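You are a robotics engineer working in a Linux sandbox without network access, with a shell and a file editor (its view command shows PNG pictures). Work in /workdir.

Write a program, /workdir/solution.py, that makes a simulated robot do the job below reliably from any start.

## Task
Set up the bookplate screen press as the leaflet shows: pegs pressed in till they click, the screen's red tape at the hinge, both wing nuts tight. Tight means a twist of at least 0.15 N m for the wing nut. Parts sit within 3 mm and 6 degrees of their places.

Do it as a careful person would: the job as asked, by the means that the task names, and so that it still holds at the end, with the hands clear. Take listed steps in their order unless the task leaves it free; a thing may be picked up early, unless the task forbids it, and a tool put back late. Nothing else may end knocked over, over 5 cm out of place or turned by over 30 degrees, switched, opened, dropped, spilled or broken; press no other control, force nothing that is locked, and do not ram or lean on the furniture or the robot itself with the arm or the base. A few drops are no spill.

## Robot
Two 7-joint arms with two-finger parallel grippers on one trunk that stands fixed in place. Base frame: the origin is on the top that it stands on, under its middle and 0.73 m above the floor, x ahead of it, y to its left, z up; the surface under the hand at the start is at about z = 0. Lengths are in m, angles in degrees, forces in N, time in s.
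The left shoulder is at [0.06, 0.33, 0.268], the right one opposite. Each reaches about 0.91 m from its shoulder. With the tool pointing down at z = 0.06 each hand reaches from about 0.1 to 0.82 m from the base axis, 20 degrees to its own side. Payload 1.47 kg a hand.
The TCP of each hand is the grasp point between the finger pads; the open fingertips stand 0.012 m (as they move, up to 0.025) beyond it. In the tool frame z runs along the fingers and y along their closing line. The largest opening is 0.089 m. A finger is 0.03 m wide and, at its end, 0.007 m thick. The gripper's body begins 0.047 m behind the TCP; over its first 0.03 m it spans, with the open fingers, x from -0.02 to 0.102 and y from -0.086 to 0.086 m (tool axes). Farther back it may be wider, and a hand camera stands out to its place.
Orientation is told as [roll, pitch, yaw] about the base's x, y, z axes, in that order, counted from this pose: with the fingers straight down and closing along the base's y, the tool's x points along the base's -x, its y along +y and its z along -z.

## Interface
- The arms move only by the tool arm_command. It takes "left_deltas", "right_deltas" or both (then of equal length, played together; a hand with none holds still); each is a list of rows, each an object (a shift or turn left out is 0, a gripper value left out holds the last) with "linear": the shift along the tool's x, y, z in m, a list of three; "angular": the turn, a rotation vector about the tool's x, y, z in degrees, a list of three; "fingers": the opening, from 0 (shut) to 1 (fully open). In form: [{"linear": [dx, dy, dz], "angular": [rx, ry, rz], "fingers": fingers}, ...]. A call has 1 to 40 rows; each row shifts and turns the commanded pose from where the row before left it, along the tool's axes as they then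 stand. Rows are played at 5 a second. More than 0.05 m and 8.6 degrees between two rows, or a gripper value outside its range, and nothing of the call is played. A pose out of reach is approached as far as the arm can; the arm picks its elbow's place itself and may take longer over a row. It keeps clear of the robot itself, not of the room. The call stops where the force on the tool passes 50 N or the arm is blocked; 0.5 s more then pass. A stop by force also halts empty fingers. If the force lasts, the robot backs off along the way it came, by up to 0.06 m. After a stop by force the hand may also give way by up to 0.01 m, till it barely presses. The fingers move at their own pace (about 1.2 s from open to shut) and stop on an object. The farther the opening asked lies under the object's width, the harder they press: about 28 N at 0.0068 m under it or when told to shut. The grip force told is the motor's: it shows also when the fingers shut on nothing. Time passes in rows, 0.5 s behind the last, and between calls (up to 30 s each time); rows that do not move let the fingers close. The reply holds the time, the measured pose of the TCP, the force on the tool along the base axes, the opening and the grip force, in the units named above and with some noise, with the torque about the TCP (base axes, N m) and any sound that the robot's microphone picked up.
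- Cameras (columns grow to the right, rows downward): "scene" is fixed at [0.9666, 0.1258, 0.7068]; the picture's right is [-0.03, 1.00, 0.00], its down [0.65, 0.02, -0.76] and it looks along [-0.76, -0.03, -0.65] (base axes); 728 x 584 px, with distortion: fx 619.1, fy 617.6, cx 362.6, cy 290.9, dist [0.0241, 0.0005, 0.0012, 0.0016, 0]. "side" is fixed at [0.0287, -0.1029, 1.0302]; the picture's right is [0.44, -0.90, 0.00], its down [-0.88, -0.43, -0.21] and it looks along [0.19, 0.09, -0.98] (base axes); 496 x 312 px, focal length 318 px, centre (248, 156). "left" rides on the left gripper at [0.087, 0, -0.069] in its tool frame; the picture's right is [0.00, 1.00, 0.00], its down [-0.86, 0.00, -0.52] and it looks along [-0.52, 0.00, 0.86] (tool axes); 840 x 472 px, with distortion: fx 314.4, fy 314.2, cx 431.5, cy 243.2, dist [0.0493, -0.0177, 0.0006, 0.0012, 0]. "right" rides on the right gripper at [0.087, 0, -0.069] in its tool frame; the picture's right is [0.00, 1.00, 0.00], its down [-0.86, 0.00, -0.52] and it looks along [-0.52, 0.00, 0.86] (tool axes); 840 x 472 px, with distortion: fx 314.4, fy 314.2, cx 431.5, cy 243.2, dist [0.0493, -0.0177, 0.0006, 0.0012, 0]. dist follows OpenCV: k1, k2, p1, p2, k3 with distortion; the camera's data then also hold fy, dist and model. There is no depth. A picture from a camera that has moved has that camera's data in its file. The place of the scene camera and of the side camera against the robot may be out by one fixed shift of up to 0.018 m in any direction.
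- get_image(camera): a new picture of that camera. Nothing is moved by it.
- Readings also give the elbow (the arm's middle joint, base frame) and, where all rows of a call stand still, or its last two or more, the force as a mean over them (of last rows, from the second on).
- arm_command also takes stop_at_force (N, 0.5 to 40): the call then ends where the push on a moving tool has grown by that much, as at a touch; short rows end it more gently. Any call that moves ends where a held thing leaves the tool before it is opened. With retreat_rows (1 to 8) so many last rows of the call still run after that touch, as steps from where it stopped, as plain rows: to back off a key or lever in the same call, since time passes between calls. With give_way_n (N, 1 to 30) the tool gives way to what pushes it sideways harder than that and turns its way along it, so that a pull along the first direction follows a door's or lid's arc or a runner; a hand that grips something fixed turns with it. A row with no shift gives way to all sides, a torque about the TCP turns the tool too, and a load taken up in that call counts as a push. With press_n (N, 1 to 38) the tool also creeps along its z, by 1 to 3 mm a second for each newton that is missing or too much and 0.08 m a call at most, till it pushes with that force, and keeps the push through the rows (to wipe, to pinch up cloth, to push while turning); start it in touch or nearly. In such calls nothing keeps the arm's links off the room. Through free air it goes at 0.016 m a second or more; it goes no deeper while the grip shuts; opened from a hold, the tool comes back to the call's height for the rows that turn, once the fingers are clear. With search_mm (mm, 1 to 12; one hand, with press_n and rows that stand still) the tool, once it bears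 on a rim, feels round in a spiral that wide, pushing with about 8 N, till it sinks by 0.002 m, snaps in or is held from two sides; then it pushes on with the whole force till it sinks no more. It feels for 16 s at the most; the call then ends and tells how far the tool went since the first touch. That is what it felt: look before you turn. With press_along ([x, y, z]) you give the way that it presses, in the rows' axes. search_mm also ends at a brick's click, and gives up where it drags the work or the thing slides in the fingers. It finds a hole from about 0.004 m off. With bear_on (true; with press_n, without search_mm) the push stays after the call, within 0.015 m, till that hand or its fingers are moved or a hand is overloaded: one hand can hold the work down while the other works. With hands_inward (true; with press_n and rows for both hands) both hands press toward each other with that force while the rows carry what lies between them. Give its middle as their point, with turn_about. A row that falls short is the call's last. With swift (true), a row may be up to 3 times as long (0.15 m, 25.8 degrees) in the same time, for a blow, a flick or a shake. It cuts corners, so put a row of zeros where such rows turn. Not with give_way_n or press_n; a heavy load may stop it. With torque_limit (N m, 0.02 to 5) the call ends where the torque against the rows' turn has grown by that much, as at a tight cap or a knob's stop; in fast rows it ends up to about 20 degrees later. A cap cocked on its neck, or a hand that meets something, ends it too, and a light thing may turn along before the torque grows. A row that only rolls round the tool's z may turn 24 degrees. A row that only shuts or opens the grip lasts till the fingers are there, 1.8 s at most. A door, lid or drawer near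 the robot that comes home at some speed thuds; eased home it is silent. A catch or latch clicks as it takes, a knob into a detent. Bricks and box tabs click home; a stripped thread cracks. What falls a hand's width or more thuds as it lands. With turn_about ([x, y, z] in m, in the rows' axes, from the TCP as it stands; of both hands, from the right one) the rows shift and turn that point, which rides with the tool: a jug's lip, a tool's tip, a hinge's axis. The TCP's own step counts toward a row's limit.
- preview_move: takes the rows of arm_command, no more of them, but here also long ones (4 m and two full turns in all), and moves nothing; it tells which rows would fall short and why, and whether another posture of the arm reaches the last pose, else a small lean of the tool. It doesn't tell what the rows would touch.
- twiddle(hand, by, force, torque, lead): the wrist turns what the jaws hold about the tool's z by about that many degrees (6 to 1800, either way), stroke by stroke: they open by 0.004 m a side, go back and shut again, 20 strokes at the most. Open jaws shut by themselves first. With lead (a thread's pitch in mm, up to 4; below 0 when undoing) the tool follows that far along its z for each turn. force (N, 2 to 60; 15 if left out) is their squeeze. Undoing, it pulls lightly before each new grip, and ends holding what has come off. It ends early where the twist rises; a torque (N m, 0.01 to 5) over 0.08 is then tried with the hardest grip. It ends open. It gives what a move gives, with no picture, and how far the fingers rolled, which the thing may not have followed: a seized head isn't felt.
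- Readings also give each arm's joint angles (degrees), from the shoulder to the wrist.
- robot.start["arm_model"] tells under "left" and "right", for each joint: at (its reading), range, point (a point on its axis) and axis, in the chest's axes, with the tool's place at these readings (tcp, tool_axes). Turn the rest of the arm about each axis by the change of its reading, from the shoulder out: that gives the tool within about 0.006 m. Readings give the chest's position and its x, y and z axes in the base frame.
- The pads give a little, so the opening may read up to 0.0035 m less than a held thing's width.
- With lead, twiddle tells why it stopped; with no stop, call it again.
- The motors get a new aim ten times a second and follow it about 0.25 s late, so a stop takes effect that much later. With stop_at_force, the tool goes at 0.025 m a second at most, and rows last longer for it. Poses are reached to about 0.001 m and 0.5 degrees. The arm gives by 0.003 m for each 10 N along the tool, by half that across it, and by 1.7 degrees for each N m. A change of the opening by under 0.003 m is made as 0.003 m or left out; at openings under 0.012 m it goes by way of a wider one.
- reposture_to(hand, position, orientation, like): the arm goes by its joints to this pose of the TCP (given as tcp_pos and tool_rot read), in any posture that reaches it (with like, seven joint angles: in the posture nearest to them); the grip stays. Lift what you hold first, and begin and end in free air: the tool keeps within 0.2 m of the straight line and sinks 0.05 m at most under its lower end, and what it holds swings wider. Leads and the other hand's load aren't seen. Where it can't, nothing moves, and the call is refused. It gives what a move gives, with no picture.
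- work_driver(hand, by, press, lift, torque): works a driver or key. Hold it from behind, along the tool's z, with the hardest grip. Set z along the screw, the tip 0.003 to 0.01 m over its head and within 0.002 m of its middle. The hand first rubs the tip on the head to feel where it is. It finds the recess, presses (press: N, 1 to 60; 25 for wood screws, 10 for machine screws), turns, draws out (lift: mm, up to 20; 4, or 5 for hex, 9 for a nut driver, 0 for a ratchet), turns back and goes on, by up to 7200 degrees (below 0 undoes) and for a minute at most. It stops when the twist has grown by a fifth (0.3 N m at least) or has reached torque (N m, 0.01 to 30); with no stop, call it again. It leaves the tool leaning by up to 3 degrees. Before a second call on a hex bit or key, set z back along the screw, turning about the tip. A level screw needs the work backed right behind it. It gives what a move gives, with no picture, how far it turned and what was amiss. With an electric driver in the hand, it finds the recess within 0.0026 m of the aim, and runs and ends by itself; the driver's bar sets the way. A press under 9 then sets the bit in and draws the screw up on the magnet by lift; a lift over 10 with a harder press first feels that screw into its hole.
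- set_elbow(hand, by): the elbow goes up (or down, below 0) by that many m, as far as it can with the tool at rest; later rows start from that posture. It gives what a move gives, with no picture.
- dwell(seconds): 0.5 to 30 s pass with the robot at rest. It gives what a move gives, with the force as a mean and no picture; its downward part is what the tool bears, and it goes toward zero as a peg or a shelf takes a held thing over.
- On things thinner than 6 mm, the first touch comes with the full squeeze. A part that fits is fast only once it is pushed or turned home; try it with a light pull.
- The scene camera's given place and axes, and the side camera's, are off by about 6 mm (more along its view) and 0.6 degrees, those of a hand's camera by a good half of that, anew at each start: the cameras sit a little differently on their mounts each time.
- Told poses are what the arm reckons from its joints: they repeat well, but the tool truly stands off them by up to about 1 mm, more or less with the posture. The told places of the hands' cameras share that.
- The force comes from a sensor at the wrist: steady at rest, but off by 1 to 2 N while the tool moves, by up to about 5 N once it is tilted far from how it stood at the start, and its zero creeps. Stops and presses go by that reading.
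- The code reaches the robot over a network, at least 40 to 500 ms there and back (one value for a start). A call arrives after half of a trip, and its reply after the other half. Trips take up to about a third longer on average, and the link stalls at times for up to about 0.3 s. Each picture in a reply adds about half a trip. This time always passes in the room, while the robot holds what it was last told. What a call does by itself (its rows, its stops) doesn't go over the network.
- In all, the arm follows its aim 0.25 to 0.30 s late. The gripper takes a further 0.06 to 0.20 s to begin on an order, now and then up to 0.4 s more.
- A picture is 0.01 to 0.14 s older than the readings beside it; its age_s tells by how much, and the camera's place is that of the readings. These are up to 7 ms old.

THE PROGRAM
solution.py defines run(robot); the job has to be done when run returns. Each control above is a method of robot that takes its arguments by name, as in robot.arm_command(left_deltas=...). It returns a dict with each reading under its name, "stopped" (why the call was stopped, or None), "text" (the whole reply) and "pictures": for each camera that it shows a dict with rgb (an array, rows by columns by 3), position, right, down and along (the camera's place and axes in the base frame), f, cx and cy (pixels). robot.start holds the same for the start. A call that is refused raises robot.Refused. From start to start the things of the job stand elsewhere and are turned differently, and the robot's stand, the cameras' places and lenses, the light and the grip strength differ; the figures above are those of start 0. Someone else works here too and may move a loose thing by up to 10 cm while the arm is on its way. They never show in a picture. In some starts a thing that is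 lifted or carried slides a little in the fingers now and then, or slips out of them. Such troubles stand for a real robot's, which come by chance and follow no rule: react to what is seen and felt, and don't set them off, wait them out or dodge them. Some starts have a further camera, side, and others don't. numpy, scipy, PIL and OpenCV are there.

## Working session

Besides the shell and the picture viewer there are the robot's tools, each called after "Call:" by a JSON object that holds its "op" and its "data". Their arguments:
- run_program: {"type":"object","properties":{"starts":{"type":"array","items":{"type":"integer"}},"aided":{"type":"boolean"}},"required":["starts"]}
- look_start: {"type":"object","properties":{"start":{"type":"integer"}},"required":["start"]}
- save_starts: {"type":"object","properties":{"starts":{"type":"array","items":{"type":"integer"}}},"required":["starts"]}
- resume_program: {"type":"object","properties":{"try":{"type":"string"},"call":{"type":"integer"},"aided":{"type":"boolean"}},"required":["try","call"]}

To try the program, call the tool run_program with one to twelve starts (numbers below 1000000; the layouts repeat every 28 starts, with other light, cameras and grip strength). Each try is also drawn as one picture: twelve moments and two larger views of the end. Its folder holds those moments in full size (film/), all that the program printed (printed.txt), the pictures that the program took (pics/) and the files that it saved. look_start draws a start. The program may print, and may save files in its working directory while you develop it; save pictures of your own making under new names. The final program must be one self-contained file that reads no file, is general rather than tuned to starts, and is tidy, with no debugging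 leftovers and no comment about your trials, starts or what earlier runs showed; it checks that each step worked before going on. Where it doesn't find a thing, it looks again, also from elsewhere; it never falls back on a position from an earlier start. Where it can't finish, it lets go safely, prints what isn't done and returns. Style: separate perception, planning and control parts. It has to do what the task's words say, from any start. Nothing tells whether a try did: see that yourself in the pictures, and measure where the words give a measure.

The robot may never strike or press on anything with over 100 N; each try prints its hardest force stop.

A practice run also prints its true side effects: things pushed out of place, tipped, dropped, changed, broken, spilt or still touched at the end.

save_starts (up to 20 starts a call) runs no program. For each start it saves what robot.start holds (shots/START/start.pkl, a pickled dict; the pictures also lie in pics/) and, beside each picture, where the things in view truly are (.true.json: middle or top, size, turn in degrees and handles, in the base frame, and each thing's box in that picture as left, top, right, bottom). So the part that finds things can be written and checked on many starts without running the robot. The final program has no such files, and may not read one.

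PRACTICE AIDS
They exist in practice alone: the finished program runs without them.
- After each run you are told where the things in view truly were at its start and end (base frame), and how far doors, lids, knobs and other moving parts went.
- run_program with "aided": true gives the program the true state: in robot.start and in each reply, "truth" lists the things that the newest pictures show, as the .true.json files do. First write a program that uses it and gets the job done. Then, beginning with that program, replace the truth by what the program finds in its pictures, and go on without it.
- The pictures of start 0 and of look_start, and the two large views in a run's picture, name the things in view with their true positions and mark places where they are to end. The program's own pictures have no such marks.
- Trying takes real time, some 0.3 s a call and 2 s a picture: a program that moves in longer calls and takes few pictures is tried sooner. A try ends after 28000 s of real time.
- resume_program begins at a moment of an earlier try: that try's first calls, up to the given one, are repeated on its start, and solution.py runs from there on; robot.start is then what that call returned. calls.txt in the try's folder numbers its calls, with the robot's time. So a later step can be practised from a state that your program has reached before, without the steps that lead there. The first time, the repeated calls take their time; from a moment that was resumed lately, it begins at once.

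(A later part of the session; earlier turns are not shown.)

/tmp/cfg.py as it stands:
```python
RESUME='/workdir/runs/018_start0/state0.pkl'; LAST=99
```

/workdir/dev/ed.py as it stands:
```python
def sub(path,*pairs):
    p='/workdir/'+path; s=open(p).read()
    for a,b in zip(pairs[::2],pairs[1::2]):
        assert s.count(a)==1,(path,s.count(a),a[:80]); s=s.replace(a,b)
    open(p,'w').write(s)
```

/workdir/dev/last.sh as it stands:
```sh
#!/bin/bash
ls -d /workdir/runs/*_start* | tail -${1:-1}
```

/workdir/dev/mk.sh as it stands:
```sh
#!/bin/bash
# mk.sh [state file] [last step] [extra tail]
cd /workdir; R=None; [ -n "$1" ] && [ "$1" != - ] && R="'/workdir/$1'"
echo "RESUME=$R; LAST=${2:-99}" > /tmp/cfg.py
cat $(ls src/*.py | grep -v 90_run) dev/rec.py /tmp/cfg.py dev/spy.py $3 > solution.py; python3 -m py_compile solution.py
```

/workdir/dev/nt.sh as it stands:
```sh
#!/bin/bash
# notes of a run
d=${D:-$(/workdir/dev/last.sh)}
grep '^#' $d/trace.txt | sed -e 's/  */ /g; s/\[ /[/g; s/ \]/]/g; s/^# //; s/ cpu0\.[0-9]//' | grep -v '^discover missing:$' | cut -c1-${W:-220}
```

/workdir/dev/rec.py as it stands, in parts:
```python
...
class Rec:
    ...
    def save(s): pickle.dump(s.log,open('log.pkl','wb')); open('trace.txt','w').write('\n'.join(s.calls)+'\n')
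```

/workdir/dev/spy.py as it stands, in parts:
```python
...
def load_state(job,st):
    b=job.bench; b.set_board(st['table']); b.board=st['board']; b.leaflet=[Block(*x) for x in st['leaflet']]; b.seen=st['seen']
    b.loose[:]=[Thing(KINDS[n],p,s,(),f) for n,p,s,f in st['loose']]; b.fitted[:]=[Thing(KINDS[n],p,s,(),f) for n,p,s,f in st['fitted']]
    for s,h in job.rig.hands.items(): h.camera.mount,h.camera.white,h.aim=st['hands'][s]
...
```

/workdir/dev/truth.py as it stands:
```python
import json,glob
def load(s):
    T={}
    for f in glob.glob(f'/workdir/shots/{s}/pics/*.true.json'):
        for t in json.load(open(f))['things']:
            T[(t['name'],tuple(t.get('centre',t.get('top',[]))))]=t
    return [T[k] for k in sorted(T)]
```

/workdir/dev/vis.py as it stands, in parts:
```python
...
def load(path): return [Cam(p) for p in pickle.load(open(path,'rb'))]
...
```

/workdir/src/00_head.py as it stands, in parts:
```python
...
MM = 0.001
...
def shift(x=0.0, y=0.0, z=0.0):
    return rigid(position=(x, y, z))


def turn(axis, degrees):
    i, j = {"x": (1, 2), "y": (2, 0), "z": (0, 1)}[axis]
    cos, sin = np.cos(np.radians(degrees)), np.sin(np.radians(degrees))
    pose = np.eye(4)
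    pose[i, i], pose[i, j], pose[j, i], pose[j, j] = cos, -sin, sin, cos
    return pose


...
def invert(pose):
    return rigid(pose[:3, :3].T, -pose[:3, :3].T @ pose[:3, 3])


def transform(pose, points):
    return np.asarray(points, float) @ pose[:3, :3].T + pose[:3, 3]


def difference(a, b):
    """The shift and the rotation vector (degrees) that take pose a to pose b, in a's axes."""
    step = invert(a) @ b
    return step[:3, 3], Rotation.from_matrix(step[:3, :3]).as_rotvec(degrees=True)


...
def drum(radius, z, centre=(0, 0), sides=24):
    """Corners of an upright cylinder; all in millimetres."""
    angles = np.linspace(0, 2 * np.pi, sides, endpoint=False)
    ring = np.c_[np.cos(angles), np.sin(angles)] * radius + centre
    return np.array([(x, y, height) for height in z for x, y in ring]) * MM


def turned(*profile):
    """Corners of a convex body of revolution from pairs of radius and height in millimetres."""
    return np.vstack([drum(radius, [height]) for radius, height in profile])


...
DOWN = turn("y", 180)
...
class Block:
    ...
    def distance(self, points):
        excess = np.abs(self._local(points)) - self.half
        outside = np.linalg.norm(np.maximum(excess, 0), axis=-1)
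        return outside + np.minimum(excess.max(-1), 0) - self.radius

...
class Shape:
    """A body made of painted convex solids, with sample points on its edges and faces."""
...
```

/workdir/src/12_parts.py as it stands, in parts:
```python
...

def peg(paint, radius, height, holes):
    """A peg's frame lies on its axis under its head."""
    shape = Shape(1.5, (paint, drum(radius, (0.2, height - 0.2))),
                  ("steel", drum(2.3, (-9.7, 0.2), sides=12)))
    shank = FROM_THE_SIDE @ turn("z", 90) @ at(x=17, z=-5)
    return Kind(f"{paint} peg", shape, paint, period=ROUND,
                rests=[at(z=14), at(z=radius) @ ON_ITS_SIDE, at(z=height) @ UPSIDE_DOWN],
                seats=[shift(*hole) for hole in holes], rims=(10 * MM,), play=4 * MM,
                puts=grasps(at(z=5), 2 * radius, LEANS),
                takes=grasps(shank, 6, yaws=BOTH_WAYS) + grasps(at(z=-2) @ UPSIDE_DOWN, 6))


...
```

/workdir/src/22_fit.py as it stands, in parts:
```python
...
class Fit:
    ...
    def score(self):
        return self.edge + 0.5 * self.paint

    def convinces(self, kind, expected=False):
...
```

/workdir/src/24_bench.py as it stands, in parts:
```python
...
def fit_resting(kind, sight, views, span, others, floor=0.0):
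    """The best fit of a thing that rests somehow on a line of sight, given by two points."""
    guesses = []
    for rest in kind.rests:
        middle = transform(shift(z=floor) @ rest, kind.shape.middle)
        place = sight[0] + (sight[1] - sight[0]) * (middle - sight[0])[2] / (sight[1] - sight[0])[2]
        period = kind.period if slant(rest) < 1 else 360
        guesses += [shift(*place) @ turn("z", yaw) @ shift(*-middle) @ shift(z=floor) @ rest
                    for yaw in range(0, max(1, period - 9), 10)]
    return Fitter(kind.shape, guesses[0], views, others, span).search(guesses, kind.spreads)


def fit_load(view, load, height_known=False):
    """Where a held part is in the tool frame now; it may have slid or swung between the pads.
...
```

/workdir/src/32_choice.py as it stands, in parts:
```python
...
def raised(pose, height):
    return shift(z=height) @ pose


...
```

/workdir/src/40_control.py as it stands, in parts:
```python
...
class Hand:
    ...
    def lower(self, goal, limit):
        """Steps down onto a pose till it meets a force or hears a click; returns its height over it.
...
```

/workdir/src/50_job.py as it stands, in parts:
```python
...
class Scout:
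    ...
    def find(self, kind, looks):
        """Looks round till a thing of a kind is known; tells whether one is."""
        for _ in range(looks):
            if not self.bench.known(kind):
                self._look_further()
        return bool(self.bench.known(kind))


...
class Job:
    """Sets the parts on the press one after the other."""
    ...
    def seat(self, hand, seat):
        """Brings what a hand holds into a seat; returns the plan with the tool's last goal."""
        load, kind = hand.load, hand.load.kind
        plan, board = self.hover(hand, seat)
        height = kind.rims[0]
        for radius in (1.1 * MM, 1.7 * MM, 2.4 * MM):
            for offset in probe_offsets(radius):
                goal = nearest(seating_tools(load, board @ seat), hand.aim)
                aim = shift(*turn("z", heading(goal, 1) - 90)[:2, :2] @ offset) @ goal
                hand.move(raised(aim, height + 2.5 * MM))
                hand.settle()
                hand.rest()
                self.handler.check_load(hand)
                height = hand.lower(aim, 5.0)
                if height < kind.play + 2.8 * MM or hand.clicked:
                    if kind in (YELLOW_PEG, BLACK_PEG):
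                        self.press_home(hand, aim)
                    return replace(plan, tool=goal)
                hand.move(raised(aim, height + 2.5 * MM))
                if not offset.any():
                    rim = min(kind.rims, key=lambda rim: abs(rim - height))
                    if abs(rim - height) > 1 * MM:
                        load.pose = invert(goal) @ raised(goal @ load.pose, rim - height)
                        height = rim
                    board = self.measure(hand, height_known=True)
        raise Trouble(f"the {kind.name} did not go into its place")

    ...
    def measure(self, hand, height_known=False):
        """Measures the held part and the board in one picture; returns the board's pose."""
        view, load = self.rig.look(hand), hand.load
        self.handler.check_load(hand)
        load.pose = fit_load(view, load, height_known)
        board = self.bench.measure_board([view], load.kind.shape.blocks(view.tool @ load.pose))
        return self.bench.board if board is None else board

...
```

```bash
cd /workdir && cat > /tmp/e.py <<'EOF'
exec(open('/workdir/dev/ed.py').read())
sub('src/12_parts.py','''    shape = Shape(1.5, (paint, drum(radius, (0.2, height - 0.2))),
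                  ("steel", drum(2.3, (-9.7, 0.2), sides=12)))
''','''    shape = Shape(1.5, (paint, bevelled(radius, height)),
                  ("steel", turned((2.6, 0), (2.6, -9), (1.6, -10))))
''','''def peg(paint''','''def bevelled(radius, height):
    return turned((radius - 0.7, 0), (radius, 0.7), (radius, height - 0.7), (radius - 0.7, height))


def peg(paint''')
sub('src/22_fit.py','''        return self.edge + 0.5 * self.paint
''','''        return (self.edge + 0.5 * self.paint) * min(1.0, 0.5 + self.share)
''')
sub('src/24_bench.py','''                    for yaw in range(0, max(1, period - 9), 10)]
    return Fitter''','''                    for yaw in range(0, max(1, period - 9), 10)]
    middles = np.array([transform(pose, kind.shape.middle) for pose in guesses])
    depths = np.min([block.distance(middles) for block in others], axis=0)
    guesses = [pose for pose, depth in zip(guesses, depths) if depth > min(0, depths.max() - MM)]
    return Fitter''')
sub('src/50_job.py','''                height = hand.lower(aim, 5.0)
                if height < kind.play + 2.8 * MM or hand.clicked:
''','''                height = hand.lower(aim, 5.0)
                if kind.play + 1.5 * MM < height < kind.rims[0] - 1.5 * MM and not hand.clicked:
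                    height = hand.lower(aim, 12.0)
                if height < kind.play + 2.8 * MM or hand.clicked:
''','''                    rim = min(kind.rims, key=lambda rim: abs(rim - height))
                    if abs(rim - height) > 1 * MM:
                        load.pose = invert(goal) @ raised(goal @ load.pose, rim - height)
                        height = rim
                    board = self.measure(hand, height_known=True)
''','''                    excess = height - kind.rims[0]
                    if excess > 1.5 * MM:
                        load.pose = invert(goal) @ raised(goal @ load.pose, -excess)
                        height -= excess
                    board = self.measure(hand, height_known=excess > 1.5 * MM)
''')
EOF
python3 /tmp/e.py; cat dev/lib2.py dev/lib.py | head -80; D=runs/019_start0 dev/nt.sh | head -60
```

```text
exec(open('/workdir/dev/lib.py').read())
CAL=pickle.load(open('/workdir/dev/cal.pkl','rb'))
def cviews(d):
    cams={h:Camera(*CAL[(d,h)][:2]) for h in('left','right') if (d,h) in CAL}
    ok=set(cams); cams={h:cams.get(h,Camera()) for h in('left','right')}
    V,_=views(d,cams); return [v for v in V if v.side in ok]
def facing(v,P,size,px):
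    d=np.array(P)-v.eye; d/=np.linalg.norm(d); a=np.cross(d,[0,0,1.])
    a=a/np.linalg.norm(a) if np.linalg.norm(a)>0.1 else -v.pose[:3,0]; b=np.cross(d,a)
    t=(np.arange(px)-(px-1)/2)*size/px
    return np.array(P)+t[None,:,None]*a+t[:,None,None]*b
def crop(v,P,size,px,im=None):
    return np.clip(v.sample(v.rgb if im is None else im,facing(v,P,size,px)),0,255).astype(np.uint8)
def alltruth(V):
    T={}
    for v in V:
        for t in v.truth: T.setdefault((t['name'],tuple(np.round(np.array(t['centre'][:2])/.008))),t)
    out=[]
    for t in T.values():
        if not any(o['name']==t['name'] and np.linalg.norm(np.subtract(o['centre'],t['centre']))<.006 for o in out): out.append(t)
    return out
def overlay(v,shape,pose,size,px,others=(),P=None,dots=True):
    P=transform(pose,shape.middle) if P is None else np.array(P); g=facing(v,P,size,px); im=np.clip(cv2.remap(np.float32(v.rgb*(190/v.camera.white)),np.float32(v.project(g)),None,cv2.INTER_CUBIC),0,255).astype(np.uint8)
    if not dots: return im
    sk=Sketch(v,shape,pose,others); a=(g[0,1]-g[0,0]); b=(g[1,0]-g[0,0]); d=P-v.eye; Q=sk.points-v.eye; Q=Q*((d@d)/(Q@d))[:,None]-d
    uv=np.c_[Q@a/(a@a),Q@b/(b@b)]+(px-1)/2
    for p in uv: cv2.circle(im,tuple(np.int32(p*16).tolist()),10,(0,255,0),-1,cv2.LINE_AA,4)
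    return im
def partviews(d):
    G={}
    for v in cviews(d):
        if v.tag[0]=='part': G.setdefault((v.tag[1],tuple(v.tag[2])),[]).append(v)
    return [(k[0],[t for t in alltruth(V) if t['name']==k[0] and np.linalg.norm(np.subtract(t['centre'],k[1]))<.004],V) for k,V in G.items()]
import glob,sys,pickle
sys.path.insert(0,'/workdir/dev')
for f in sorted(glob.glob('/workdir/src/*.py')): exec(compile(open(f).read(),f,'exec'))
np.set_printoptions(precision=1,suppress=True,linewidth=200)
def start(s): return pickle.load(open(f'/workdir/shots/{s}/start.pkl','rb'))
DATA=sorted(glob.glob('/workdir/runs/009_*')+glob.glob('/workdir/runs/015_*')+glob.glob('/workdir/runs/016_*'))
def views(d,cams=None):
    cams=cams or {'left':Camera(),'right':Camera()}; out=[]
    for p in pickle.load(open(d+'/log.pkl','rb')):
        h=p['hand']; r=p['read']; p['rgb']=cv2.imdecode(p.pop('png'),1)
        tool=rigid(Rotation.from_euler('xyz',r[h+'_tool_rot'],degrees=True).as_matrix(),r[h+'_tcp_pos'])@DOWN
        v=View(p,tool,r[h+'_grip_width'],cams[h]); v.robot=robot_blocks(r,h,d); v.read=r; v.tag=p['tag']; v.side=h; v.truth=p.get('truth'); v.n=p['n']; out.append(v)
    return out,cams
def pivot(V): return [t['pivot'] for v in V for t in v.truth if t['name']=='hinge bar'][0]
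from vis import sheet

_K={}
def robot_blocks(r,h,d):
    st=start(int(d.split('start')[-1])%28)
    K={s:_K.setdefault((d,s),None) or Kinematics(st,s) for s in('left','right')}; _K.update({(d,s):k for s,k in K.items()}); o='left' if h=='right' else 'right'
    return K[o].blocks(np.array(r[o+'_joint angles']),rigid(Rotation.from_euler('xyz',r[o+'_tool_rot'],degrees=True).as_matrix(),r[o+'_tcp_pos'])@DOWN,r[o+'_grip_width'])+K[h].column()
STEP 1 yellow peg 1
PICK yellow peg [302.1 -49. 15.2] left cost0.0 slant0 open28
forget yellow peg [302.1 -49. 15.2]
remeasure yellow peg False [0. 0. 0.][0. 0. 0.] sc1.24>1.24 TRUE d[0.1 -0. -0.8] y-95.0 t0
discover missing:yellow peg
PICK yellow peg [298. -93.3 15.5] left cost0.0 slant0 open28
remeasure yellow peg True [0.1 0.1 -0.1][0. -0.3 -0.9] sc1.19>1.19 TRUE d[0.1 -0.3 -0.7] y-95.0 t0
discover yellow peg[302. -49. 15.]1.13 missing:
fit_load yellow peg (False,) [0. -0.3 1.6][-0.1 1.9 -0.] TRUE d[0.1 0.1 0.7] y85.0 t0
measure_board [-0. -0.3 0.1][-0. 0. 0.1] [456.9 129.8 0.7] h0.1 s0.0 e0.72
lower limit5.0 above7.6 off[0.2 0.7] F[0. -0.6 5.2] click0
fit_load yellow peg (True,) [-2. 0.2 -0.][-0. -0.1 0.] TRUE d[2.2 0.2 3.1] y85.0 t2
measure_board [0.1 -0.1 1.][-0. 0. -0.] [457.1 129.7 1.] h0.1 s0.0 e0.66
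lower limit5.0 above12.7 off[0.6 -0.4] F[-0.7 1.8 6.9] click0
lower limit5.0 above9.4 off[-0.2 0.4] F[0. -0.7 6.1] click0
lower limit5.0 above12.3 off[0.4 -0.1] F[-1.4 1.5 6.7] click0
lower limit5.0 above8.7 off[0.3 -0.3] F[1.1 -0.5 5.3] click0
lower limit5.0 above8.8 off[-0.1 1.2] F[-0.4 -0.4 5.1] click0
lower limit5.0 above8.9 off[0. -0.4] F[0.7 0. 6.5] click0
lower limit5.0 above9.0 off[0.3 0.3] F[0.7 0.1 5.8] click0
fit_load yellow peg (True,) [-3.9 0.1 0.4][0.1 11.2 0.] TRUE d[5. -0.1 4.2] y84.0 t3
measure_board [-0.1 0.1 0.7][-0. 0. 0.] [457. 129.9 0.7] h0.1 s0.0 e0.68
lower limit5.0 above12.0 off[0.5 0.1] F[-1. 2.2 5.2] click0
lower limit5.0 above12.1 off[0.4 0.3] F[-2.4 2.8 6.3] click0
lower limit5.0 above12.2 off[0.2 -0.4] F[-1.8 1. 5.9] click0
lower limit5.0 above12.3 off[0.5 -0.1] F[-1.7 0.7 5.8] click0
lower limit5.0 above12.1 off[0.2 -0.4] F[-1.9 0.8 5.4] click0
lower limit5.0 above12.3 off[0.2 0.2] F[-0.6 -0.5 7.] click0
lower limit5.0 above12.4 off[0. -0.] F[-2.9 0.4 5.8] click0
fit_load yellow peg (True,) [7.1 0.5 -0.4][0.1 -4.7 0.] TRUE d[-1. -0.8 -0.6] y84.0 t8
measure_board [-0.1 0.1 0.9][-0. -0. 0.] [456.9 129.9 0.9] h0.1 s0.0 e0.64
lower limit5.0 above8.6 off[-0. 0.2] F[1. -0.5 5.9] click0
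lower limit5.0 above9.0 off[0.4 -0.2] F[-1.3 0.2 5.3] click0
lower limit5.0 above9.0 off[0.1 -0.2] F[-0.7 -0.2 8.1] click0
lower limit5.0 above9.0 off[0.3 0.2] F[-1.4 0.7 5.7] click0
lower limit5.0 above8.9 off[0.2 -0.1] F[-0.7 0.1 8.] click0
lower limit5.0 above9.0 off[-0.4 -0.] F[-2. -0.1 9.5] click0
PRINT yellow peg 1: the yellow peg did not go into its place
```

```bash
cd /workdir && dev/mk.sh runs/018_start0/state0.pkl 9
```

```text
(no output)
```

Call:
{"op": "resume_program", "data": {"try": "018_start0", "call": 83, "aided": true}}

```text
start 0: the program ran to its end; ended at 239 s after 85 calls; force stops 0; side effects: none; picture: runs/020_start0/film.png
truly, at the start (base frame, m): teal platen middle [0.218, 0.487, 0.006], turned -98.0 degrees; bookplate screen middle [0.411, 0.36, 0.01], turned -90.0 degrees; red clamp jaw middle [0.102, 0.18, 0.005], turned -146.0 degrees; white spacer middle [0.499, -0.184, 0.005], turned -28.0 degrees; red clamp jaw middle [0.19, 0.162, 0.005], turned -69.0 degrees; white spacer middle [0.194, 0.081, 0.005], turned 175.0 degrees; small squeegee middle [0.384, -0.07, 0.026], turned -94.0 degrees; yellow register peg middle [0.302, -0.049, 0.016], turned -95.0 degrees; yellow register peg middle [0.298, -0.093, 0.016], turned -95.0 degrees; yellow register peg middle [0.172, -0.217, 0.007], turned -94.0 degrees; black rest peg middle [0.254, -0.067, 0.016], turned -95.0 degrees; black rest peg middle [0.136, -0.044, 0.008], turned 10.0 degrees; wing nut middle [0.483, -0.033, 0.01], turned -74.0 degrees; wing nut middle [0.405, -0.156, 0.007], turned -163.0 degrees; hinge bar middle [0.427, 0.13, 0.034], turned to -0.0 degrees (shut 0.0, open 70.0); leaflet middle [0.625, 0.13, 0.133], turned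 -92.0 degrees
truly, at the end (base frame, m): teal platen middle [0.218, 0.487, 0.006], turned -98.0 degrees; bookplate screen middle [0.411, 0.36, 0.01], turned -90.0 degrees; red clamp jaw middle [0.102, 0.18, 0.005], turned -146.0 degrees; white spacer middle [0.499, -0.184, 0.005], turned -28.0 degrees; red clamp jaw middle [0.19, 0.162, 0.005], turned -69.0 degrees; white spacer middle [0.194, 0.081, 0.005], turned 175.0 degrees; small squeegee middle [0.384, -0.07, 0.026], turned -94.0 degrees; yellow register peg middle [0.372, 0.155, 0.022], turned -79.0 degrees; yellow register peg middle [0.371, 0.105, 0.022], turned -95.0 degrees; yellow register peg middle [0.172, -0.217, 0.007], turned -94.0 degrees; black rest peg middle [0.254, -0.067, 0.016], turned -95.0 degrees; black rest peg middle [0.136, -0.044, 0.008], turned 10.0 degrees; wing nut middle [0.483, -0.033, 0.01], turned -74.0 degrees; wing nut middle [0.405, -0.156, 0.007], turned -163.0 degrees; peg rack middle [0.288, -0.116, 0.011], turned -95.0 degrees; screen press board middle [0.356, 0.12, 0.02], turned -90.0 degrees
truly, parts that move: hinge bar turns from 0 (shut) to 70 (open) degrees: -0 at the start, -0 to -0 on the way, -0 at the end
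yellow peg 3: the left hand fell short (None)
  File "solution.py", line 1691, in sweep
    self.move(*kept[1:], poses[last - 1])
    ~~~~~~~~~^^^^^^^^^^^^^^^^^^^^^^^^^^^^
  File "solution.py", line 1678, in move
    raise Trouble(f"the {self.side} hand fell short ({self.reply['stopped']})")
<run_path>.Trouble: the left hand fell short (None)

During handling of the above exception, another exception occurred:

Traceback (most recent call last):
  File "solution.py", line 2282, in run
    if not job.attempt(name,action): P('GAVE UP',name); break
           ~~~~~~~~~~~^^^^^^^^^^^^^
  File "solution.py", line 2050, in attempt
    self.recover()
    ~~~~~~~~~~~~^^
  File "solution.py", line 2196, in recover
    raise SystemExit
SystemExit

real 95s cpu 13s
```

```bash
cd /workdir && dev/nt.sh; tail -12 runs/020_start0/trace.txt | cut -c1-400
```

```text
STEP 1 yellow peg 1
PICK yellow peg [302.1 -49. 15.1] left cost0.0 slant0 open28
remeasure yellow peg True [-0.6 -0.3 0.1][0.1 0.2 -0.5] sc1.24>1.02 TRUE d[-0.5 -0.3 -0.8] y-95.0 t0
fit_load yellow peg (False,) [0.1 0.1 -0.4][-0.2 -0.3 0.] TRUE d[-1.1 0.3 -0.6] y-79.0 t1
measure_board [-0.1 -0.3 -0.][-0. 0. 0.1] [456.9 129.8 0.6] h0.1 s0.0 e0.70
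lower limit5.0 above6.0 off[0.1 0.1] F[0.1 0. 5.7] click0
lower limit12.0 above3.5 off[-0.1 0.2] F[0.3 0.3 12.7] click0
lower limit32.0 above-1.1 off[-0.7 0.6] F[3.6 -2.3 14.1] click1
STATE 1 call 125
STEP 2 yellow peg 2
PICK yellow peg [298. -93.3 15.4] left cost0.0 slant0 open28
remeasure yellow peg True [1. 0. -0.3][0. 0. -0.3] sc1.19>1.14 TRUE d[1.1 -0.3 -0.9] y-95.0 t0
fit_load yellow peg (False,) [-0.1 0.2 -0.5][0. 0.6 -0.] TRUE d[1.1 -0.3 -0.5] y-95.0 t0
measure_board [-0.1 0.1 0.6][0. 0. -0.1] [456.8 129.9 0.6] h0.0 s0.0 e0.75
lower limit5.0 above5.8 off[0. 0.4] F[0.4 0. 5.3] click0
lower limit12.0 above3.5 off[0.1 0.4] F[0.2 1. 12.5] click0
lower limit32.0 above-1.0 off[0. 0.7] F[1.1 -0.2 13.9] click1
STATE 2 call 167
STEP 3 yellow peg 3
PICK yellow peg [171.1 -216.8 6.9] left cost0.5 slant0 open20
PRINT yellow peg 3: the left hand fell short (None)
161 225.5 arm_c l 1 {} p[371.7 105.2  50.1] r[-0.4, -0.7, 0.0] F[0.5, -2.4, 2.4] M[0.01, 0.0, 0.01] w14.1/28.4 q[  30    4    6  147   -1   28 -144] {}
162 226.2 arm_c l 1 {} p[371.7 105.2  50.1] r[-0.3, -0.6, 0.1] F[0.9, -1.4, 0.7] M[0.03, 0.0, 0.01] w14.1/27.9 q[  30    4    6  147   -1   28 -143] {}
163 227.4 arm_c l 1 {} p[371.7 105.2  50. ] r[-0.3, -0.6, 0.1] F[0.3, -0.6, 0.0] M[0.09, 0.04, 0.01] w22.4/0.0 q[  30    4    6  147   -1   28 -143] {}
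164 228.4 arm_c l 2 {} p[371.5 105.2  59.8] r[-0.4, -0.6, 0.1] F[0.2, -0.4, 0.1] M[0.04, 0.03, -0.01] w22.4/0.0 q[  29    2    6  147    0   30 -144] {}
165 229.2 arm_c l 1 {} p[371.1 105.2  95.1] r[-0.4, -0.6, 0.1] F[0.1, 0.1, 0.2] M[-0.01, 0.01, 0.0] w22.4/0.2 q[  29   -4    7  146    1   37 -144] {}
166 230.3 dwell l 0 {} p[371.1 104.9  95.1] r[-0.3, -0.6, 0.1] F[0.2, -0.3, 0.3] M[0.03, 0.02, -0.01] w22.4/0.0 q[  29   -4    7  146    1   37 -144] {}
167 PIC l #5
# STATE 2 call 167
# STEP 3 yellow peg 3
# PICK yellow peg [ 171.1 -216.8    6.9] left cost0.5 slant0 open20
168 238.5 arm_c l 15 {} p[ 199.9 -213.8  134.1] r[-0.1, 0.1, 77.5] F[0.3, -0.6, 0.2] M[0.08, 0.04, 0.0] w22.4/0.2 q[ 62  24  16 103  -8  54 -22] {'left hand out of reach, approached as far as the arm can': '3: the arm would meet the other arm; short by 0.023 m and 4.0 degrees)'}
# PRINT yellow peg 3: the left hand fell short (None)
```

```bash
cd /workdir && ls runs/020_start0; tail -3 runs/020_start0/calls.txt | cut -c1-1500; cat dev/xp.py | head -40; cat dev/last.sh; cat dev/world.py | head -60
```

```text
calls.txt
film
film.png
log.pkl
pics
printed.txt
solution.py
state1.pkl
state2.pkl
trace.txt
166 230.3 s dwell
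167 230.4 s get_image
168 238.5 s arm_command
def tips(T,w): return T@shift(z=-finger_reach(w))
BASE=[Block.around(np.eye(4),box((-500,1000),(-1000,1000),(-100,0)))]+[Block.around(*m) for m in MAST]
def blocks0(board=shift(.457,.13),leaf=shift(.53,.13)): return BASE+[Block.around(board,b) for b in BOARD]+[Block.around(leaf@a,b) for a,b in LEAFLET]+[Block.around(shift(.384,-.07),box((-45,45),(-10,10),(0,52)))]
def go(h,T,w=None):
    q,ok=h.kinematics.solve(T); assert ok[0],'ik'
    path=Router(h.kinematics,blocks0(),w or h.opening).route(h.joints,q[0]); assert path is not None,'route'
    ok=h.sweep(path,T,w); h.robot.note('go',ok,'plan',q[0].round(),'strain',h.kinematics.strain(q))
    if not ok or np.abs(h.joints-q[0]).max()>20: h.reposture(T,q[0])
def snap(h,tag,cam=None):
    h.robot.tag=tag; h.rest(); h.robot.get_image(camera=cam or h.side)
def run(robot):
    robot=Rec(robot)
    try: main(robot,Hand(robot,'left'),Hand(robot,'right'))
    finally: robot.save()
def at(x,y,z,yaw,w,pitch=0): return tips(shift(x*MM,y*MM,z*MM)@turn('z',yaw)@turn('y',pitch)@DOWN,w*MM)
def up(T,d): return shift(z=d*MM)@T
def pick(h,x,y,z,yaw,w,w0=None,pitch=0):
    T=at(x,y,z,yaw,w,pitch); go(h,up(T,60),(w0 or w+14)*MM); h.follow([up(T,8)]); h.follow([T],step=.004,stop_at_force=10); h.grip(0); h.rest(); h.follow([up(T,15)],step=.005); h.follow([up(T,80)]); return T
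def truth(robot,name,cam):
    r=robot.get_image(camera=cam); robot.note('TRUTH',[(t['name'],t['centre'],t.get('yaw'),t.get('tilt'),t.get('now')) for t in r['truth'] if any(n in t['name'] for n in name.split())])
def settle(h,T,tol=.3):
    for k in range(4):
        d,a=gap(h.pose,T)
        if d<tol*MM and a<.35: break
        h.aim=h.pose; h.follow([T])
def push(h,limit,steps=25,dz=1.2,gain=.3,ff=.5,floor=-1):
    d=h.kinematics.base[:2]-h.pose[:2,3]; d/=np.linalg.norm(d)
    for k in range(steps):
        f=h.force; lat=gain*f[:2]*(np.linalg.norm(f[:2])>.7)+(ff*dz*d if f[2]>2 else 0)
        h.follow([shift(*lat*MM,-dz*MM)@h.aim])
        if 'heard' in h.reply or h.force[2]>limit or h.pose[2,3]<floor: break
def pick(h,x,y,z,yaw,w,w0=None,pitch=0):
    T=at(x,y,z,yaw,w,pitch); go(h,up(T,60),(w0 or w+14)*MM); h.follow([up(T,12)]); settle(h,up(T,12),.6); h.follow([T],step=.004,stop_at_force=10); h.grip(0); h.follow([up(T,15)],step=.005); h.follow([up(T,80)]); return T
#!/bin/bash
ls -d /workdir/runs/*_start* | tail -${1:-1}
exec(open('/workdir/dev/lib2.py').read())
import truth,time
KN={'yellow':YELLOW_PEG,'black':BLACK_PEG,'platen':PLATEN,'screen':SCREEN,'clamp':JAW,'spacer':SPACER,'wing':NUT,'squeegee':SQUEEGEE,'rack':RACK,'jaw rest':JAW_REST}
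def tpose(t):
    K=[K for k,K in KN.items() if k in t['name']]
    if not K: return None
    K=K[0]; y=t['yaw']; tl=t['tilt']
    if K in(RACK,JAW_REST): return Thing(K,shift(*t['centre'][:2])@turn('z',y))
    if K is JAW: R=turn('z',y+90)@turn('y',-tl); rest=at(z={23:12.8,0:26}.get(tl,15))@R
    elif tl>45: rest=turn('z',y+(270 if 'peg' in K.name else 90 if tl==90 else 270))@K.rests[1]
    else: rest=turn('z',y+90)@K.rests[0]
    m=transform(rest,K.shape.middle); return Thing(K,shift(t['centre'][0]-m[0],t['centre'][1]-m[1])@rest)
PIV={16:(.457,.13)}
def world(s):
    T=truth.load(s); H=[t for t in T if 'hinge' in t['name']]; B=shift(*H[0]['pivot'][:2]) if H else shift(*PIV[s]); L=[t for t in T if t['name']=='leaflet']
    b=Bench(-.42); b.set_board(B); b.leaflet=leaflet_blocks(shift(L[0]['centre'][0]-.095,L[0]['centre'][1])@turn('z',L[0]['yaw']+90) if L else B@at(70))
    for t in T:
        th=tpose(t) if 'yaw' in t else None
        if th and not any(o.kind is th.kind and np.linalg.norm(o.middle-th.middle)<.005 for o in b.loose): b.loose.append(th)
    return b
```

```bash
cd /workdir && cat > /tmp/x1.py <<'EOF'
def row(a,b): return dict(zip(("linear","angular"),(p.tolist() for p in difference(a,b))))
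def run(robot):
    st=pickle.load(open('/workdir/runs/020_start0/state2.pkl','rb'))
    robot=Rec(robot); robot.start={**robot.start,**st['start']}; job=Job(robot); load_state(job,st)
    L,R=job.rig.hands['left'],job.rig.hands['right']; out=[]
    try:
        r=robot.r.preview_move(left_deltas=[row(L.aim,shift(.171,-.217,.02)@turn('z',77)@DOWN)]); print({k:v for k,v in r.items() if k not in('pictures',) and not k.startswith(('left_','right_'))})
        print(R.joints,R.reply['right_elbow'])
        for az in (0,30,60,90,110):
          for yaw in (0,90):
            s=''
            for d in (.24,.21,.19,.17,.15):
                P=R.kinematics.base[:2]+d*np.array([np.cos(np.radians(az)),np.sin(np.radians(az))])
                T=shift(*P,.02)@turn('z',yaw)@DOWN
                mid=shift(.35,-.15,.1)@turn('z',yaw)@DOWN
                r=robot.r.preview_move(left_deltas=[row(L.aim,mid),row(mid,raised(T,.05)),row(raised(T,.05),T)])
                out.append((az,yaw,d,r['text']))
    finally:
        pickle.dump(out,open('out.pkl','wb')); robot.save()
EOF
dev/mk.sh - 9 /tmp/x1.py
```

```text
(no output)
```

Call:
{"op": "resume_program", "data": {"try": "020_start0", "call": 167, "aided": true}}

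```text
start 0: the program ran to its end; ended at 235 s after 51 calls; force stops 0; side effects: none; picture: runs/021_start0/film.png
truly, at the start (base frame, m): teal platen middle [0.218, 0.487, 0.006], turned -98.0 degrees; bookplate screen middle [0.411, 0.36, 0.01], turned -90.0 degrees; red clamp jaw middle [0.102, 0.18, 0.005], turned -146.0 degrees; white spacer middle [0.499, -0.184, 0.005], turned -28.0 degrees; red clamp jaw middle [0.19, 0.162, 0.005], turned -69.0 degrees; white spacer middle [0.194, 0.081, 0.005], turned 175.0 degrees; small squeegee middle [0.384, -0.07, 0.026], turned -94.0 degrees; yellow register peg middle [0.302, -0.049, 0.016], turned -95.0 degrees; yellow register peg middle [0.298, -0.093, 0.016], turned -95.0 degrees; yellow register peg middle [0.172, -0.217, 0.007], turned -94.0 degrees; black rest peg middle [0.254, -0.067, 0.016], turned -95.0 degrees; black rest peg middle [0.136, -0.044, 0.008], turned 10.0 degrees; wing nut middle [0.483, -0.033, 0.01], turned -74.0 degrees; wing nut middle [0.405, -0.156, 0.007], turned -163.0 degrees; hinge bar middle [0.427, 0.13, 0.034], turned to -0.0 degrees (shut 0.0, open 70.0); leaflet middle [0.625, 0.13, 0.133], turned -92.0 degrees
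truly, at the end (base frame, m): teal platen middle [0.218, 0.487, 0.006], turned -98.0 degrees; bookplate screen middle [0.411, 0.36, 0.01], turned -90.0 degrees; red clamp jaw middle [0.102, 0.18, 0.005], turned -146.0 degrees; white spacer middle [0.499, -0.184, 0.005], turned -28.0 degrees; red clamp jaw middle [0.19, 0.162, 0.005], turned -69.0 degrees; small squeegee middle [0.384, -0.07, 0.026], turned -94.0 degrees; yellow register peg middle [0.372, 0.155, 0.022], turned -79.0 degrees; yellow register peg middle [0.371, 0.105, 0.022], turned -95.0 degrees; yellow register peg middle [0.172, -0.217, 0.007], turned -94.0 degrees; black rest peg middle [0.254, -0.067, 0.016], turned -95.0 degrees; black rest peg middle [0.136, -0.044, 0.008], turned 10.0 degrees; wing nut middle [0.483, -0.033, 0.01], turned -74.0 degrees; wing nut middle [0.405, -0.156, 0.007], turned -163.0 degrees; screen press board middle [0.356, 0.12, 0.02], turned -90.0 degrees; hinge bar middle [0.427, 0.13, 0.034], turned to -0.0 degrees (shut 0.0, open 70.0); leaflet middle [0.625, 0.13, 0.133], turned -92.0 degrees
truly, parts that move: hinge bar turns from 0 (shut) to 70 (open) degrees: -0 at the start, -0 to -0 on the way, -0 at the end
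ol turned by [-15.0, 3.0, 0.0] degrees about the base axes)', 'truth': [{'name': 'teal platen', 'centre': [0.218, 0.487, 0.006], 'size': [0.092, 0.058, 0.012], 'yaw': -98.0, 'tilt': 0, 'foot_top_z': [0.0, 0.012]}, {'name': 'bookplate screen', 'centre': [0.411, 0.36, 0.01], 'size': [0.17, 0.15, 0.02], 'yaw': -90.0, 'tilt': 0, 'foot_top_z': [0.0, 0.02]}, {'name': 'red clamp jaw', 'centre': [0.102, 0.18, 0.005], 'size': [0.024, 0.054, 0.028], 'yaw': -146.0, 'tilt': 23, 'foot_top_z': [-0.018, 0.029]}, {'name': 'white spacer', 'centre': [0.499, -0.184, 0.005], 'size': [0.016, 0.015, 0.009], 'yaw': -28.0, 'tilt': 0, 'foot_top_z': [0.0, 0.009]}, {'name': 'red clamp jaw', 'centre': [0.19, 0.162, 0.005], 'size': [0.024, 0.054, 0.028], 'yaw': -69.0, 'tilt': 23, 'foot_top_z': [-0.018, 0.029]}, {'name': 'white spacer', 'centre': [0.194, 0.081, 0.005], 'size': [0.016, 0.015, 0.009], 'yaw': 175.0, 'tilt': 0, 'foot_top_z': [0.0, 0.009]}, {'name': 'small squeegee', 'centre': [0.384, -0.07, 0.026], 'size': [0.016, 0.09, 0.052], 'yaw': -94.0, 'tilt': 0, 'foot_top_z': [0.0, 0.052]}, {'name': 'yellow register peg', 'centre': [0.372, 0.155, 0.022], 'size': [0.014, 0.014, 0.023], 'yaw': -79.0, 'tilt': 2, 'foot_top_z': [0.01, 0.034]}, {'name': 'yellow register peg', 'centre': [0.371, 0.105, 0.022], 'size': [0.014, 0.014, 0.023], 'yaw': -95.0, 'tilt': 3, 'foot_top_z': [0.01, 0.034]}, {'name': 'yellow register peg', 'centre': [0.172, -0.217, 0.007], 'size': [0.014, 0.014, 0.023], 'yaw': -94.0, 'tilt': 90, 'foot_top_z': [0.0, 0.014]}, {'name': 'black rest peg', 'centre': [0.254, -0.067, 0.016], 'size': [0.016, 0.016, 0.024], 'yaw': -95.0, 'tilt': 0, 'foot_top_z': [0.004, 0.028]}, {'name': 'black rest peg', 'centre': [0.136, -0.044, 0.008], 'size': [0.016, 0.016, 0.024], 'yaw': 10.0, 'tilt': 90, 'foot_top_z':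 [0.0, 0.016]}, {'name': 'wing nut', 'centre': [0.483, -0.033, 0.01], 'size': [0.014, 0.036, 0.02], 'yaw': -74.0, 'tilt': 0, 'foot_top_z': [0.0, 0.02]}, {'name': 'wing nut', 'centre': [0.405, -0.156, 0.007], 'size': [0.014, 0.036, 0.02], 'yaw': -163.0, 'tilt': 90, 'foot_top_z': [0.0, 0.014]}, {'name': 'screen press board', 'centre': [0.356, 0.12, 0.02], 'size': [0.23, 0.222, 0.039], 'yaw': -90.0, 'tilt': 0, 'foot_top_z': [0.0, 0.039]}, {'name': 'hinge bar', 'centre': [0.427, 0.13, 0.034], 'moves': 'turns', 'axis': [0.0, 1.0, 0.0], 'pivot': [0.457, 0.13, 0.032], 'now': -0.0, 'shut_open': [0.0, 70.0]}]}
[ -39.4  -50.7  -10.2  150.7   -8.1   79.9 -124.3] [-0.0959, -0.2141, 0.4942]
```

```bash
cd /workdir && python3 -c "
import pickle
for az,yaw,d,t in pickle.load(open('runs/021_start0/out.pkl','rb')):
    i=t.find('row'); print(az,yaw,d,t[:330].replace('\n',' | ') if 'meet' in t else t[:80].replace('\n',' | '))
"
```

```text
0 0 0.24 every row is in reach
0 0 0.21 every row is in reach
0 0 0.19 every row is in reach
0 0 0.17 left hand would fall short: row 2, 3 (row 2: the arm would meet the robot's body; short by 0.02 m and 0.0 degrees; no clear posture reaches the last pose from here; it does with the tool turned by [-11.0, 11.0, 0.0] degrees about the base axes)
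0 0 0.15 left hand would fall short: row 2, 3 (row 2: the arm would meet the robot's body; short by 0.043 m and 0.0 degrees; no clear posture reaches the last pose from here; it does with the tool turned by [-21.0, 21.0, 0.0] degrees about the base axes)
0 90 0.24 every row is in reach
0 90 0.21 every row is in reach
0 90 0.19 every row is in reach
0 90 0.17 every row is in reach
0 90 0.15 left hand would fall short: row 2 (row 2: the arm would meet the other arm; short by 0.022 m and 0.0 degrees; no clear posture reaches the last pose from here; it does with the tool turned by [-15.0, 0.0, 0.0] degrees about the base axes)
30 0 0.24 every row is in reach
30 0 0.21 every row is in reach
30 0 0.19 every row is in reach
30 0 0.17 every row is in reach
30 0 0.15 left hand would fall short: row 2, 3 (row 2: the arm would meet the other arm; short by 0.02 m and 0.0 degrees; no clear posture reaches the last pose from here; it does with the tool turned by [-15.0, 0.0, 0.0] degrees about the base axes)
30 90 0.24 every row is in reach
30 90 0.21 every row is in reach
30 90 0.19 every row is in reach
30 90 0.17 left hand would fall short: row 2 (row 2: the arm would meet the other arm; short by 0.008 m and 0.0 degrees; another posture of the arm reaches the last pose)
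30 90 0.15 left hand would fall short: row 2, 3 (row 2: the arm would meet the other arm; short by 0.029 m and 0.0 degrees; no clear posture reaches the last pose from here; it does with the tool turned by [-15.0, 0.0, 0.0] degrees about the base axes)
60 0 0.24 every row is in reach
60 0 0.21 every row is in reach
60 0 0.19 every row is in reach
60 0 0.17 left hand would fall short: row 2, 3 (row 2: the arm would meet the other arm; short by 0.014 m and 0.0 degrees; no clear posture reaches the last pose from here; it does with the tool turned by [-15.0, 0.0, 0.0] degrees about the base axes)
60 0 0.15 left hand would fall short: row 2, 3 (row 2: the arm would meet the other arm; short by 0.036 m and 0.0 degrees; no clear posture reaches the last pose from here; it does with the tool turned by [-15.0, 0.0, 0.0] degrees about the base axes)
60 90 0.24 every row is in reach
60 90 0.21 every row is in reach
60 90 0.19 every row is in reach
60 90 0.17 left hand would fall short: row 2, 3 (row 2: the arm would meet the other arm; short by 0.014 m and 0.0 degrees; no clear posture reaches the last pose from here; it does with the tool turned by [-11.0, -11.0, 0.0] degrees about the base axes)
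60 90 0.15 left hand would fall short: row 2, 3 (row 2: the arm would meet the other arm; short by 0.036 m and 0.0 degrees; no clear posture reaches the last pose from here; it does with the tool turned by [-15.0, 0.0, 0.0] degrees about the base axes)
90 0 0.24 every row is in reach
90 0 0.21 every row is in reach
90 0 0.19 left hand would fall short: row 2, 3 (row 2: the arm would meet the other arm; short by 0.024 m and 0.0 degrees; another posture of the arm reaches the last pose)
90 0 0.17 left hand would fall short: row 2, 3 (row 2: the arm would meet the other arm; short by 0.068 m and 0.0 degrees; no clear posture reaches the last pose from here; it does with the tool turned by [-15.0, 0.0, 0.0] degrees about the base axes)
90 0 0.15 left hand would fall short: row 2, 3 (row 2: the arm would meet the other arm; short by 0.09 m and 0.0 degrees; no clear posture reaches the last pose from here; it does with the tool turned by [-15.0, 0.0, 0.0] degrees about the base axes)
90 90 0.24 every row is in reach
90 90 0.21 every row is in reach
90 90 0.19 left hand would fall short: row 2, 3 (row 2: the arm would meet the other arm; short by 0.024 m and 0.0 degrees; another posture of the arm reaches the last pose)
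90 90 0.17 left hand would fall short: row 2, 3 (row 2: the arm would meet the other arm; short by 0.068 m and 0.0 degrees; no clear posture reaches the last pose from here; it does with the tool turned by [-11.0, -11.0, 0.0] degrees about the base axes)
90 90 0.15 left hand would fall short: row 2, 3 (row 2: the arm would meet the other arm; short by 0.09 m and 0.0 degrees; no clear posture reaches the last pose from here; it does with the tool turned by [-15.0, 0.0, 0.0] degrees about the base axes)
110 0 0.24 every row is in reach
110 0 0.21 left hand would fall short: row 2, 3 (row 2: the arm would meet the other arm; short by 0.089 m and 0.0 degrees; another posture of the arm reaches the last pose)
110 0 0.19 left hand would fall short: row 2, 3 (row 2: the arm would meet the other arm; short by 0.114 m and 0.0 degrees; no clear posture reaches the last pose from here; it does with the tool turned by [-15.0, 0.0, 0.0] degrees about the base axes)
110 0 0.17 left hand would fall short: row 2, 3 (row 2: the arm would meet the other arm; short by 0.135 m and 0.0 degrees; no clear posture reaches the last pose from here; it does with the tool turned by [-15.0, 0.0, 0.0] degrees about the base axes)
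110 0 0.15 left hand would fall short: row 2, 3 (row 2: the arm would meet the other arm; short by 0.143 m and 0.0 degrees; no clear posture reaches the last pose from here; it does with the tool turned by [-15.0, 0.0, 0.0] degrees about the base axes)
110 90 0.24 every row is in reach
110 90 0.21 left hand would fall short: row 2, 3 (row 2: the arm would meet the other arm; short by 0.089 m and 0.0 degrees; another posture of the arm reaches the last pose)
110 90 0.19 left hand would fall short: row 2, 3 (row 2: the arm would meet the other arm; short by 0.114 m and 0.0 degrees; no clear posture reaches the last pose from here; it does with the tool turned by [0.0, -15.0, 0.0] degrees about the base axes)
110 90 0.17 left hand would fall short: row 2, 3 (row 2: the arm would meet the other arm; short by 0.135 m and 0.0 degrees; no clear posture reaches the last pose from here; it does with the tool turned by [0.0, -15.0, 0.0] degrees about the base axes)
110 90 0.15 left hand would fall short: row 2, 3 (row 2: the arm would meet the other arm; short by 0.145 m and 0.0 degrees; no clear posture reaches the last pose from here; it does with the tool turned by [-11.0, -11.0, 0.0] degrees about the base axes)
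```

```bash
cd /workdir && cat dev/t_plan.py; grep -n "column()\|parked_blocks\|body_blocks\|\.blocks\b" src/*.py | grep -v "thing.blocks\|shape.blocks"
```

```text
exec(open('/workdir/dev/world.py').read())
for s in map(int,sys.argv[1:]):
    b=world(s); st=start(s); K={h:Kinematics(st,h) for h in('left','right')}; t0=time.time(); out=[]
    PK={h:shift(.2,sg*.52,.26)@turn('z',sg*100)@DOWN for h,sg in(('left',1),('right',-1))}
    PB={h:K[h].blocks(K[h].solve(PK[h])[0][0],PK[h],.089) for h in K}
    pl=lambda th:[Planner(h,K[h],b.blocks(th)+b.walls+[TABLE]+PB[o]) for h,o in(('left','right'),('right','left'))]
    for kind in STEPS:
        for seat in kind.seats:
            for att in range(3):
                ths=b.known(kind)
                if not ths: out.append('?'+kind.name[:3]); break
                ps=[(plan_fetch(pl(th),th,b.board@seat),th) for th in ths]; ps=[p for p in ps if p[0]]
                if ps:
                    p,th=min(ps,key=lambda k:k[0].cost); P=pl(th)
                    txt=f'{kind.name[:3]} {p.side[0]}{p.cost:.1f}'+(f'/{slant(p.tool):.0f}°' if slant(p.tool)>1 else '')
                    if p.grasp in kind.takes:
                        Q=P if p.side=='left' else P[::-1]; h=plan_handover(*Q,nominal_load(kind,p.grasp),b.board@seat); txt+=f'>H{h[1].cost:.1f}'; c=p.cost+h[1].cost
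                    else: c=P[p.side!='left'].put(nominal_load(kind,p.grasp),b.board@seat).cost; txt+='>%.1f'%c; c+=p.cost
                    if c>1.5 or att: out.append(txt)
                    b.loose.remove(th); break
                th=ths[0]; p=plan_shift(pl(th),th)
                if not p: out.append(f'!!{kind.name} {th.middle*1e3}'); b.loose.remove(th); break
                b.loose.remove(th); P=pl(None); ld=Load(kind,invert(p.tool)@th.pose,p.grasp.width); rest=shift(*-th.middle[:2])@th.pose
                d=P[p.side!='left'].set_down(ld,rest,*free_places(P,b,kind,th.middle))
                if not d: out.append(f'!!down {kind.name}'); break
                t2=Thing(kind,d.tool@ld.pose); b.loose.append(t2); out.append(f'[S {kind.name[:3]} {(th.middle[:2]*1e3).round()} {p.side[0]}{p.cost:.1f}/{slant(p.tool):.0f}° sl{p.grasp.slack*1e3:.0f}->{(t2.middle[:2]*1e3).round()} {d.cost:.1f}]')
            b.fitted.append(Thing(kind,seat))
            if kind is NUT:
                c=cheapest_of([P.screw(b.board@seat) for P in pl(None)])
                if not c or c.cost>.6: out.append(f'screw {c and c.cost}')
    print(s,' '.join(out),'%.0fs'%(time.time()-t0),flush=True)
src/24_bench.py:132:        return [] if self.board is None else BOARD.blocks(self.board) + self.fitted_blocks()
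src/24_bench.py:155:        bare = np.min([block.distance(self.grid) for block in self.blocks() + self.walls], 0) > 0
src/24_bench.py:178:        kind, others = thing.kind, self.blocks(but=thing)
src/24_bench.py:203:                fitter = Fitter(thing.kind.shape, thing.pose, [view], self.blocks(but=thing))
src/24_bench.py:217:            self.seen += closeness * view.shows(self.grid, self.blocks() + view.robot)
src/24_bench.py:220:        radius, blocks, found = kind.shape.radius, self.blocks(), []
src/30_planning.py:129:        return (self.column()
src/30_planning.py:148:        self.kinematics, self.blocks = kinematics, blocks
src/30_planning.py:155:        column = self.kinematics.column()
src/30_planning.py:156:        return np.array([min(clearance(transform(tool, self.points), self.blocks + column),
src/30_planning.py:157:                             clearance(spheres, self.blocks, Kinematics.LINK_RADIUS))
src/32_choice.py:65:        self.side, self.kinematics, self.blocks, self.shunned = side, kinematics, blocks, shunned
src/32_choice.py:66:        self.with_column = blocks + kinematics.column()
src/32_choice.py:74:        room = min(clearance(self.kinematics.link_spheres(joints), self.blocks,
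src/32_choice.py:264:    blocks = bench.blocks() + bench.walls
src/32_choice.py:265:    blocks += [block for planner in planners for block in planner.kinematics.column()]
src/40_control.py:19:        self.parked_blocks = self.kinematics.blocks(self.kinematics.solve(self.park)[0][0],
src/40_control.py:53:    def body_blocks(self):
src/40_control.py:54:        return self.kinematics.blocks(self.joints, self.pose, self.opening)
src/40_control.py:59:        return self.body_blocks + held
src/40_control.py:141:                    [*others, *self.kinematics.column()])
src/40_control.py:205:        return self.bench.blocks(but) + self.bench.walls + [TABLE]
src/40_control.py:209:                       self.surroundings(but) + self.other(hand).parked_blocks, self.shunned)
src/40_control.py:216:        router = Router(hand.kinematics, self.surroundings() + self.other(hand).blocks,
src/40_control.py:232:        return hand.look(self.other(hand).blocks)
src/50_job.py:147:            views.append(taker.look(giver.body_blocks))
```

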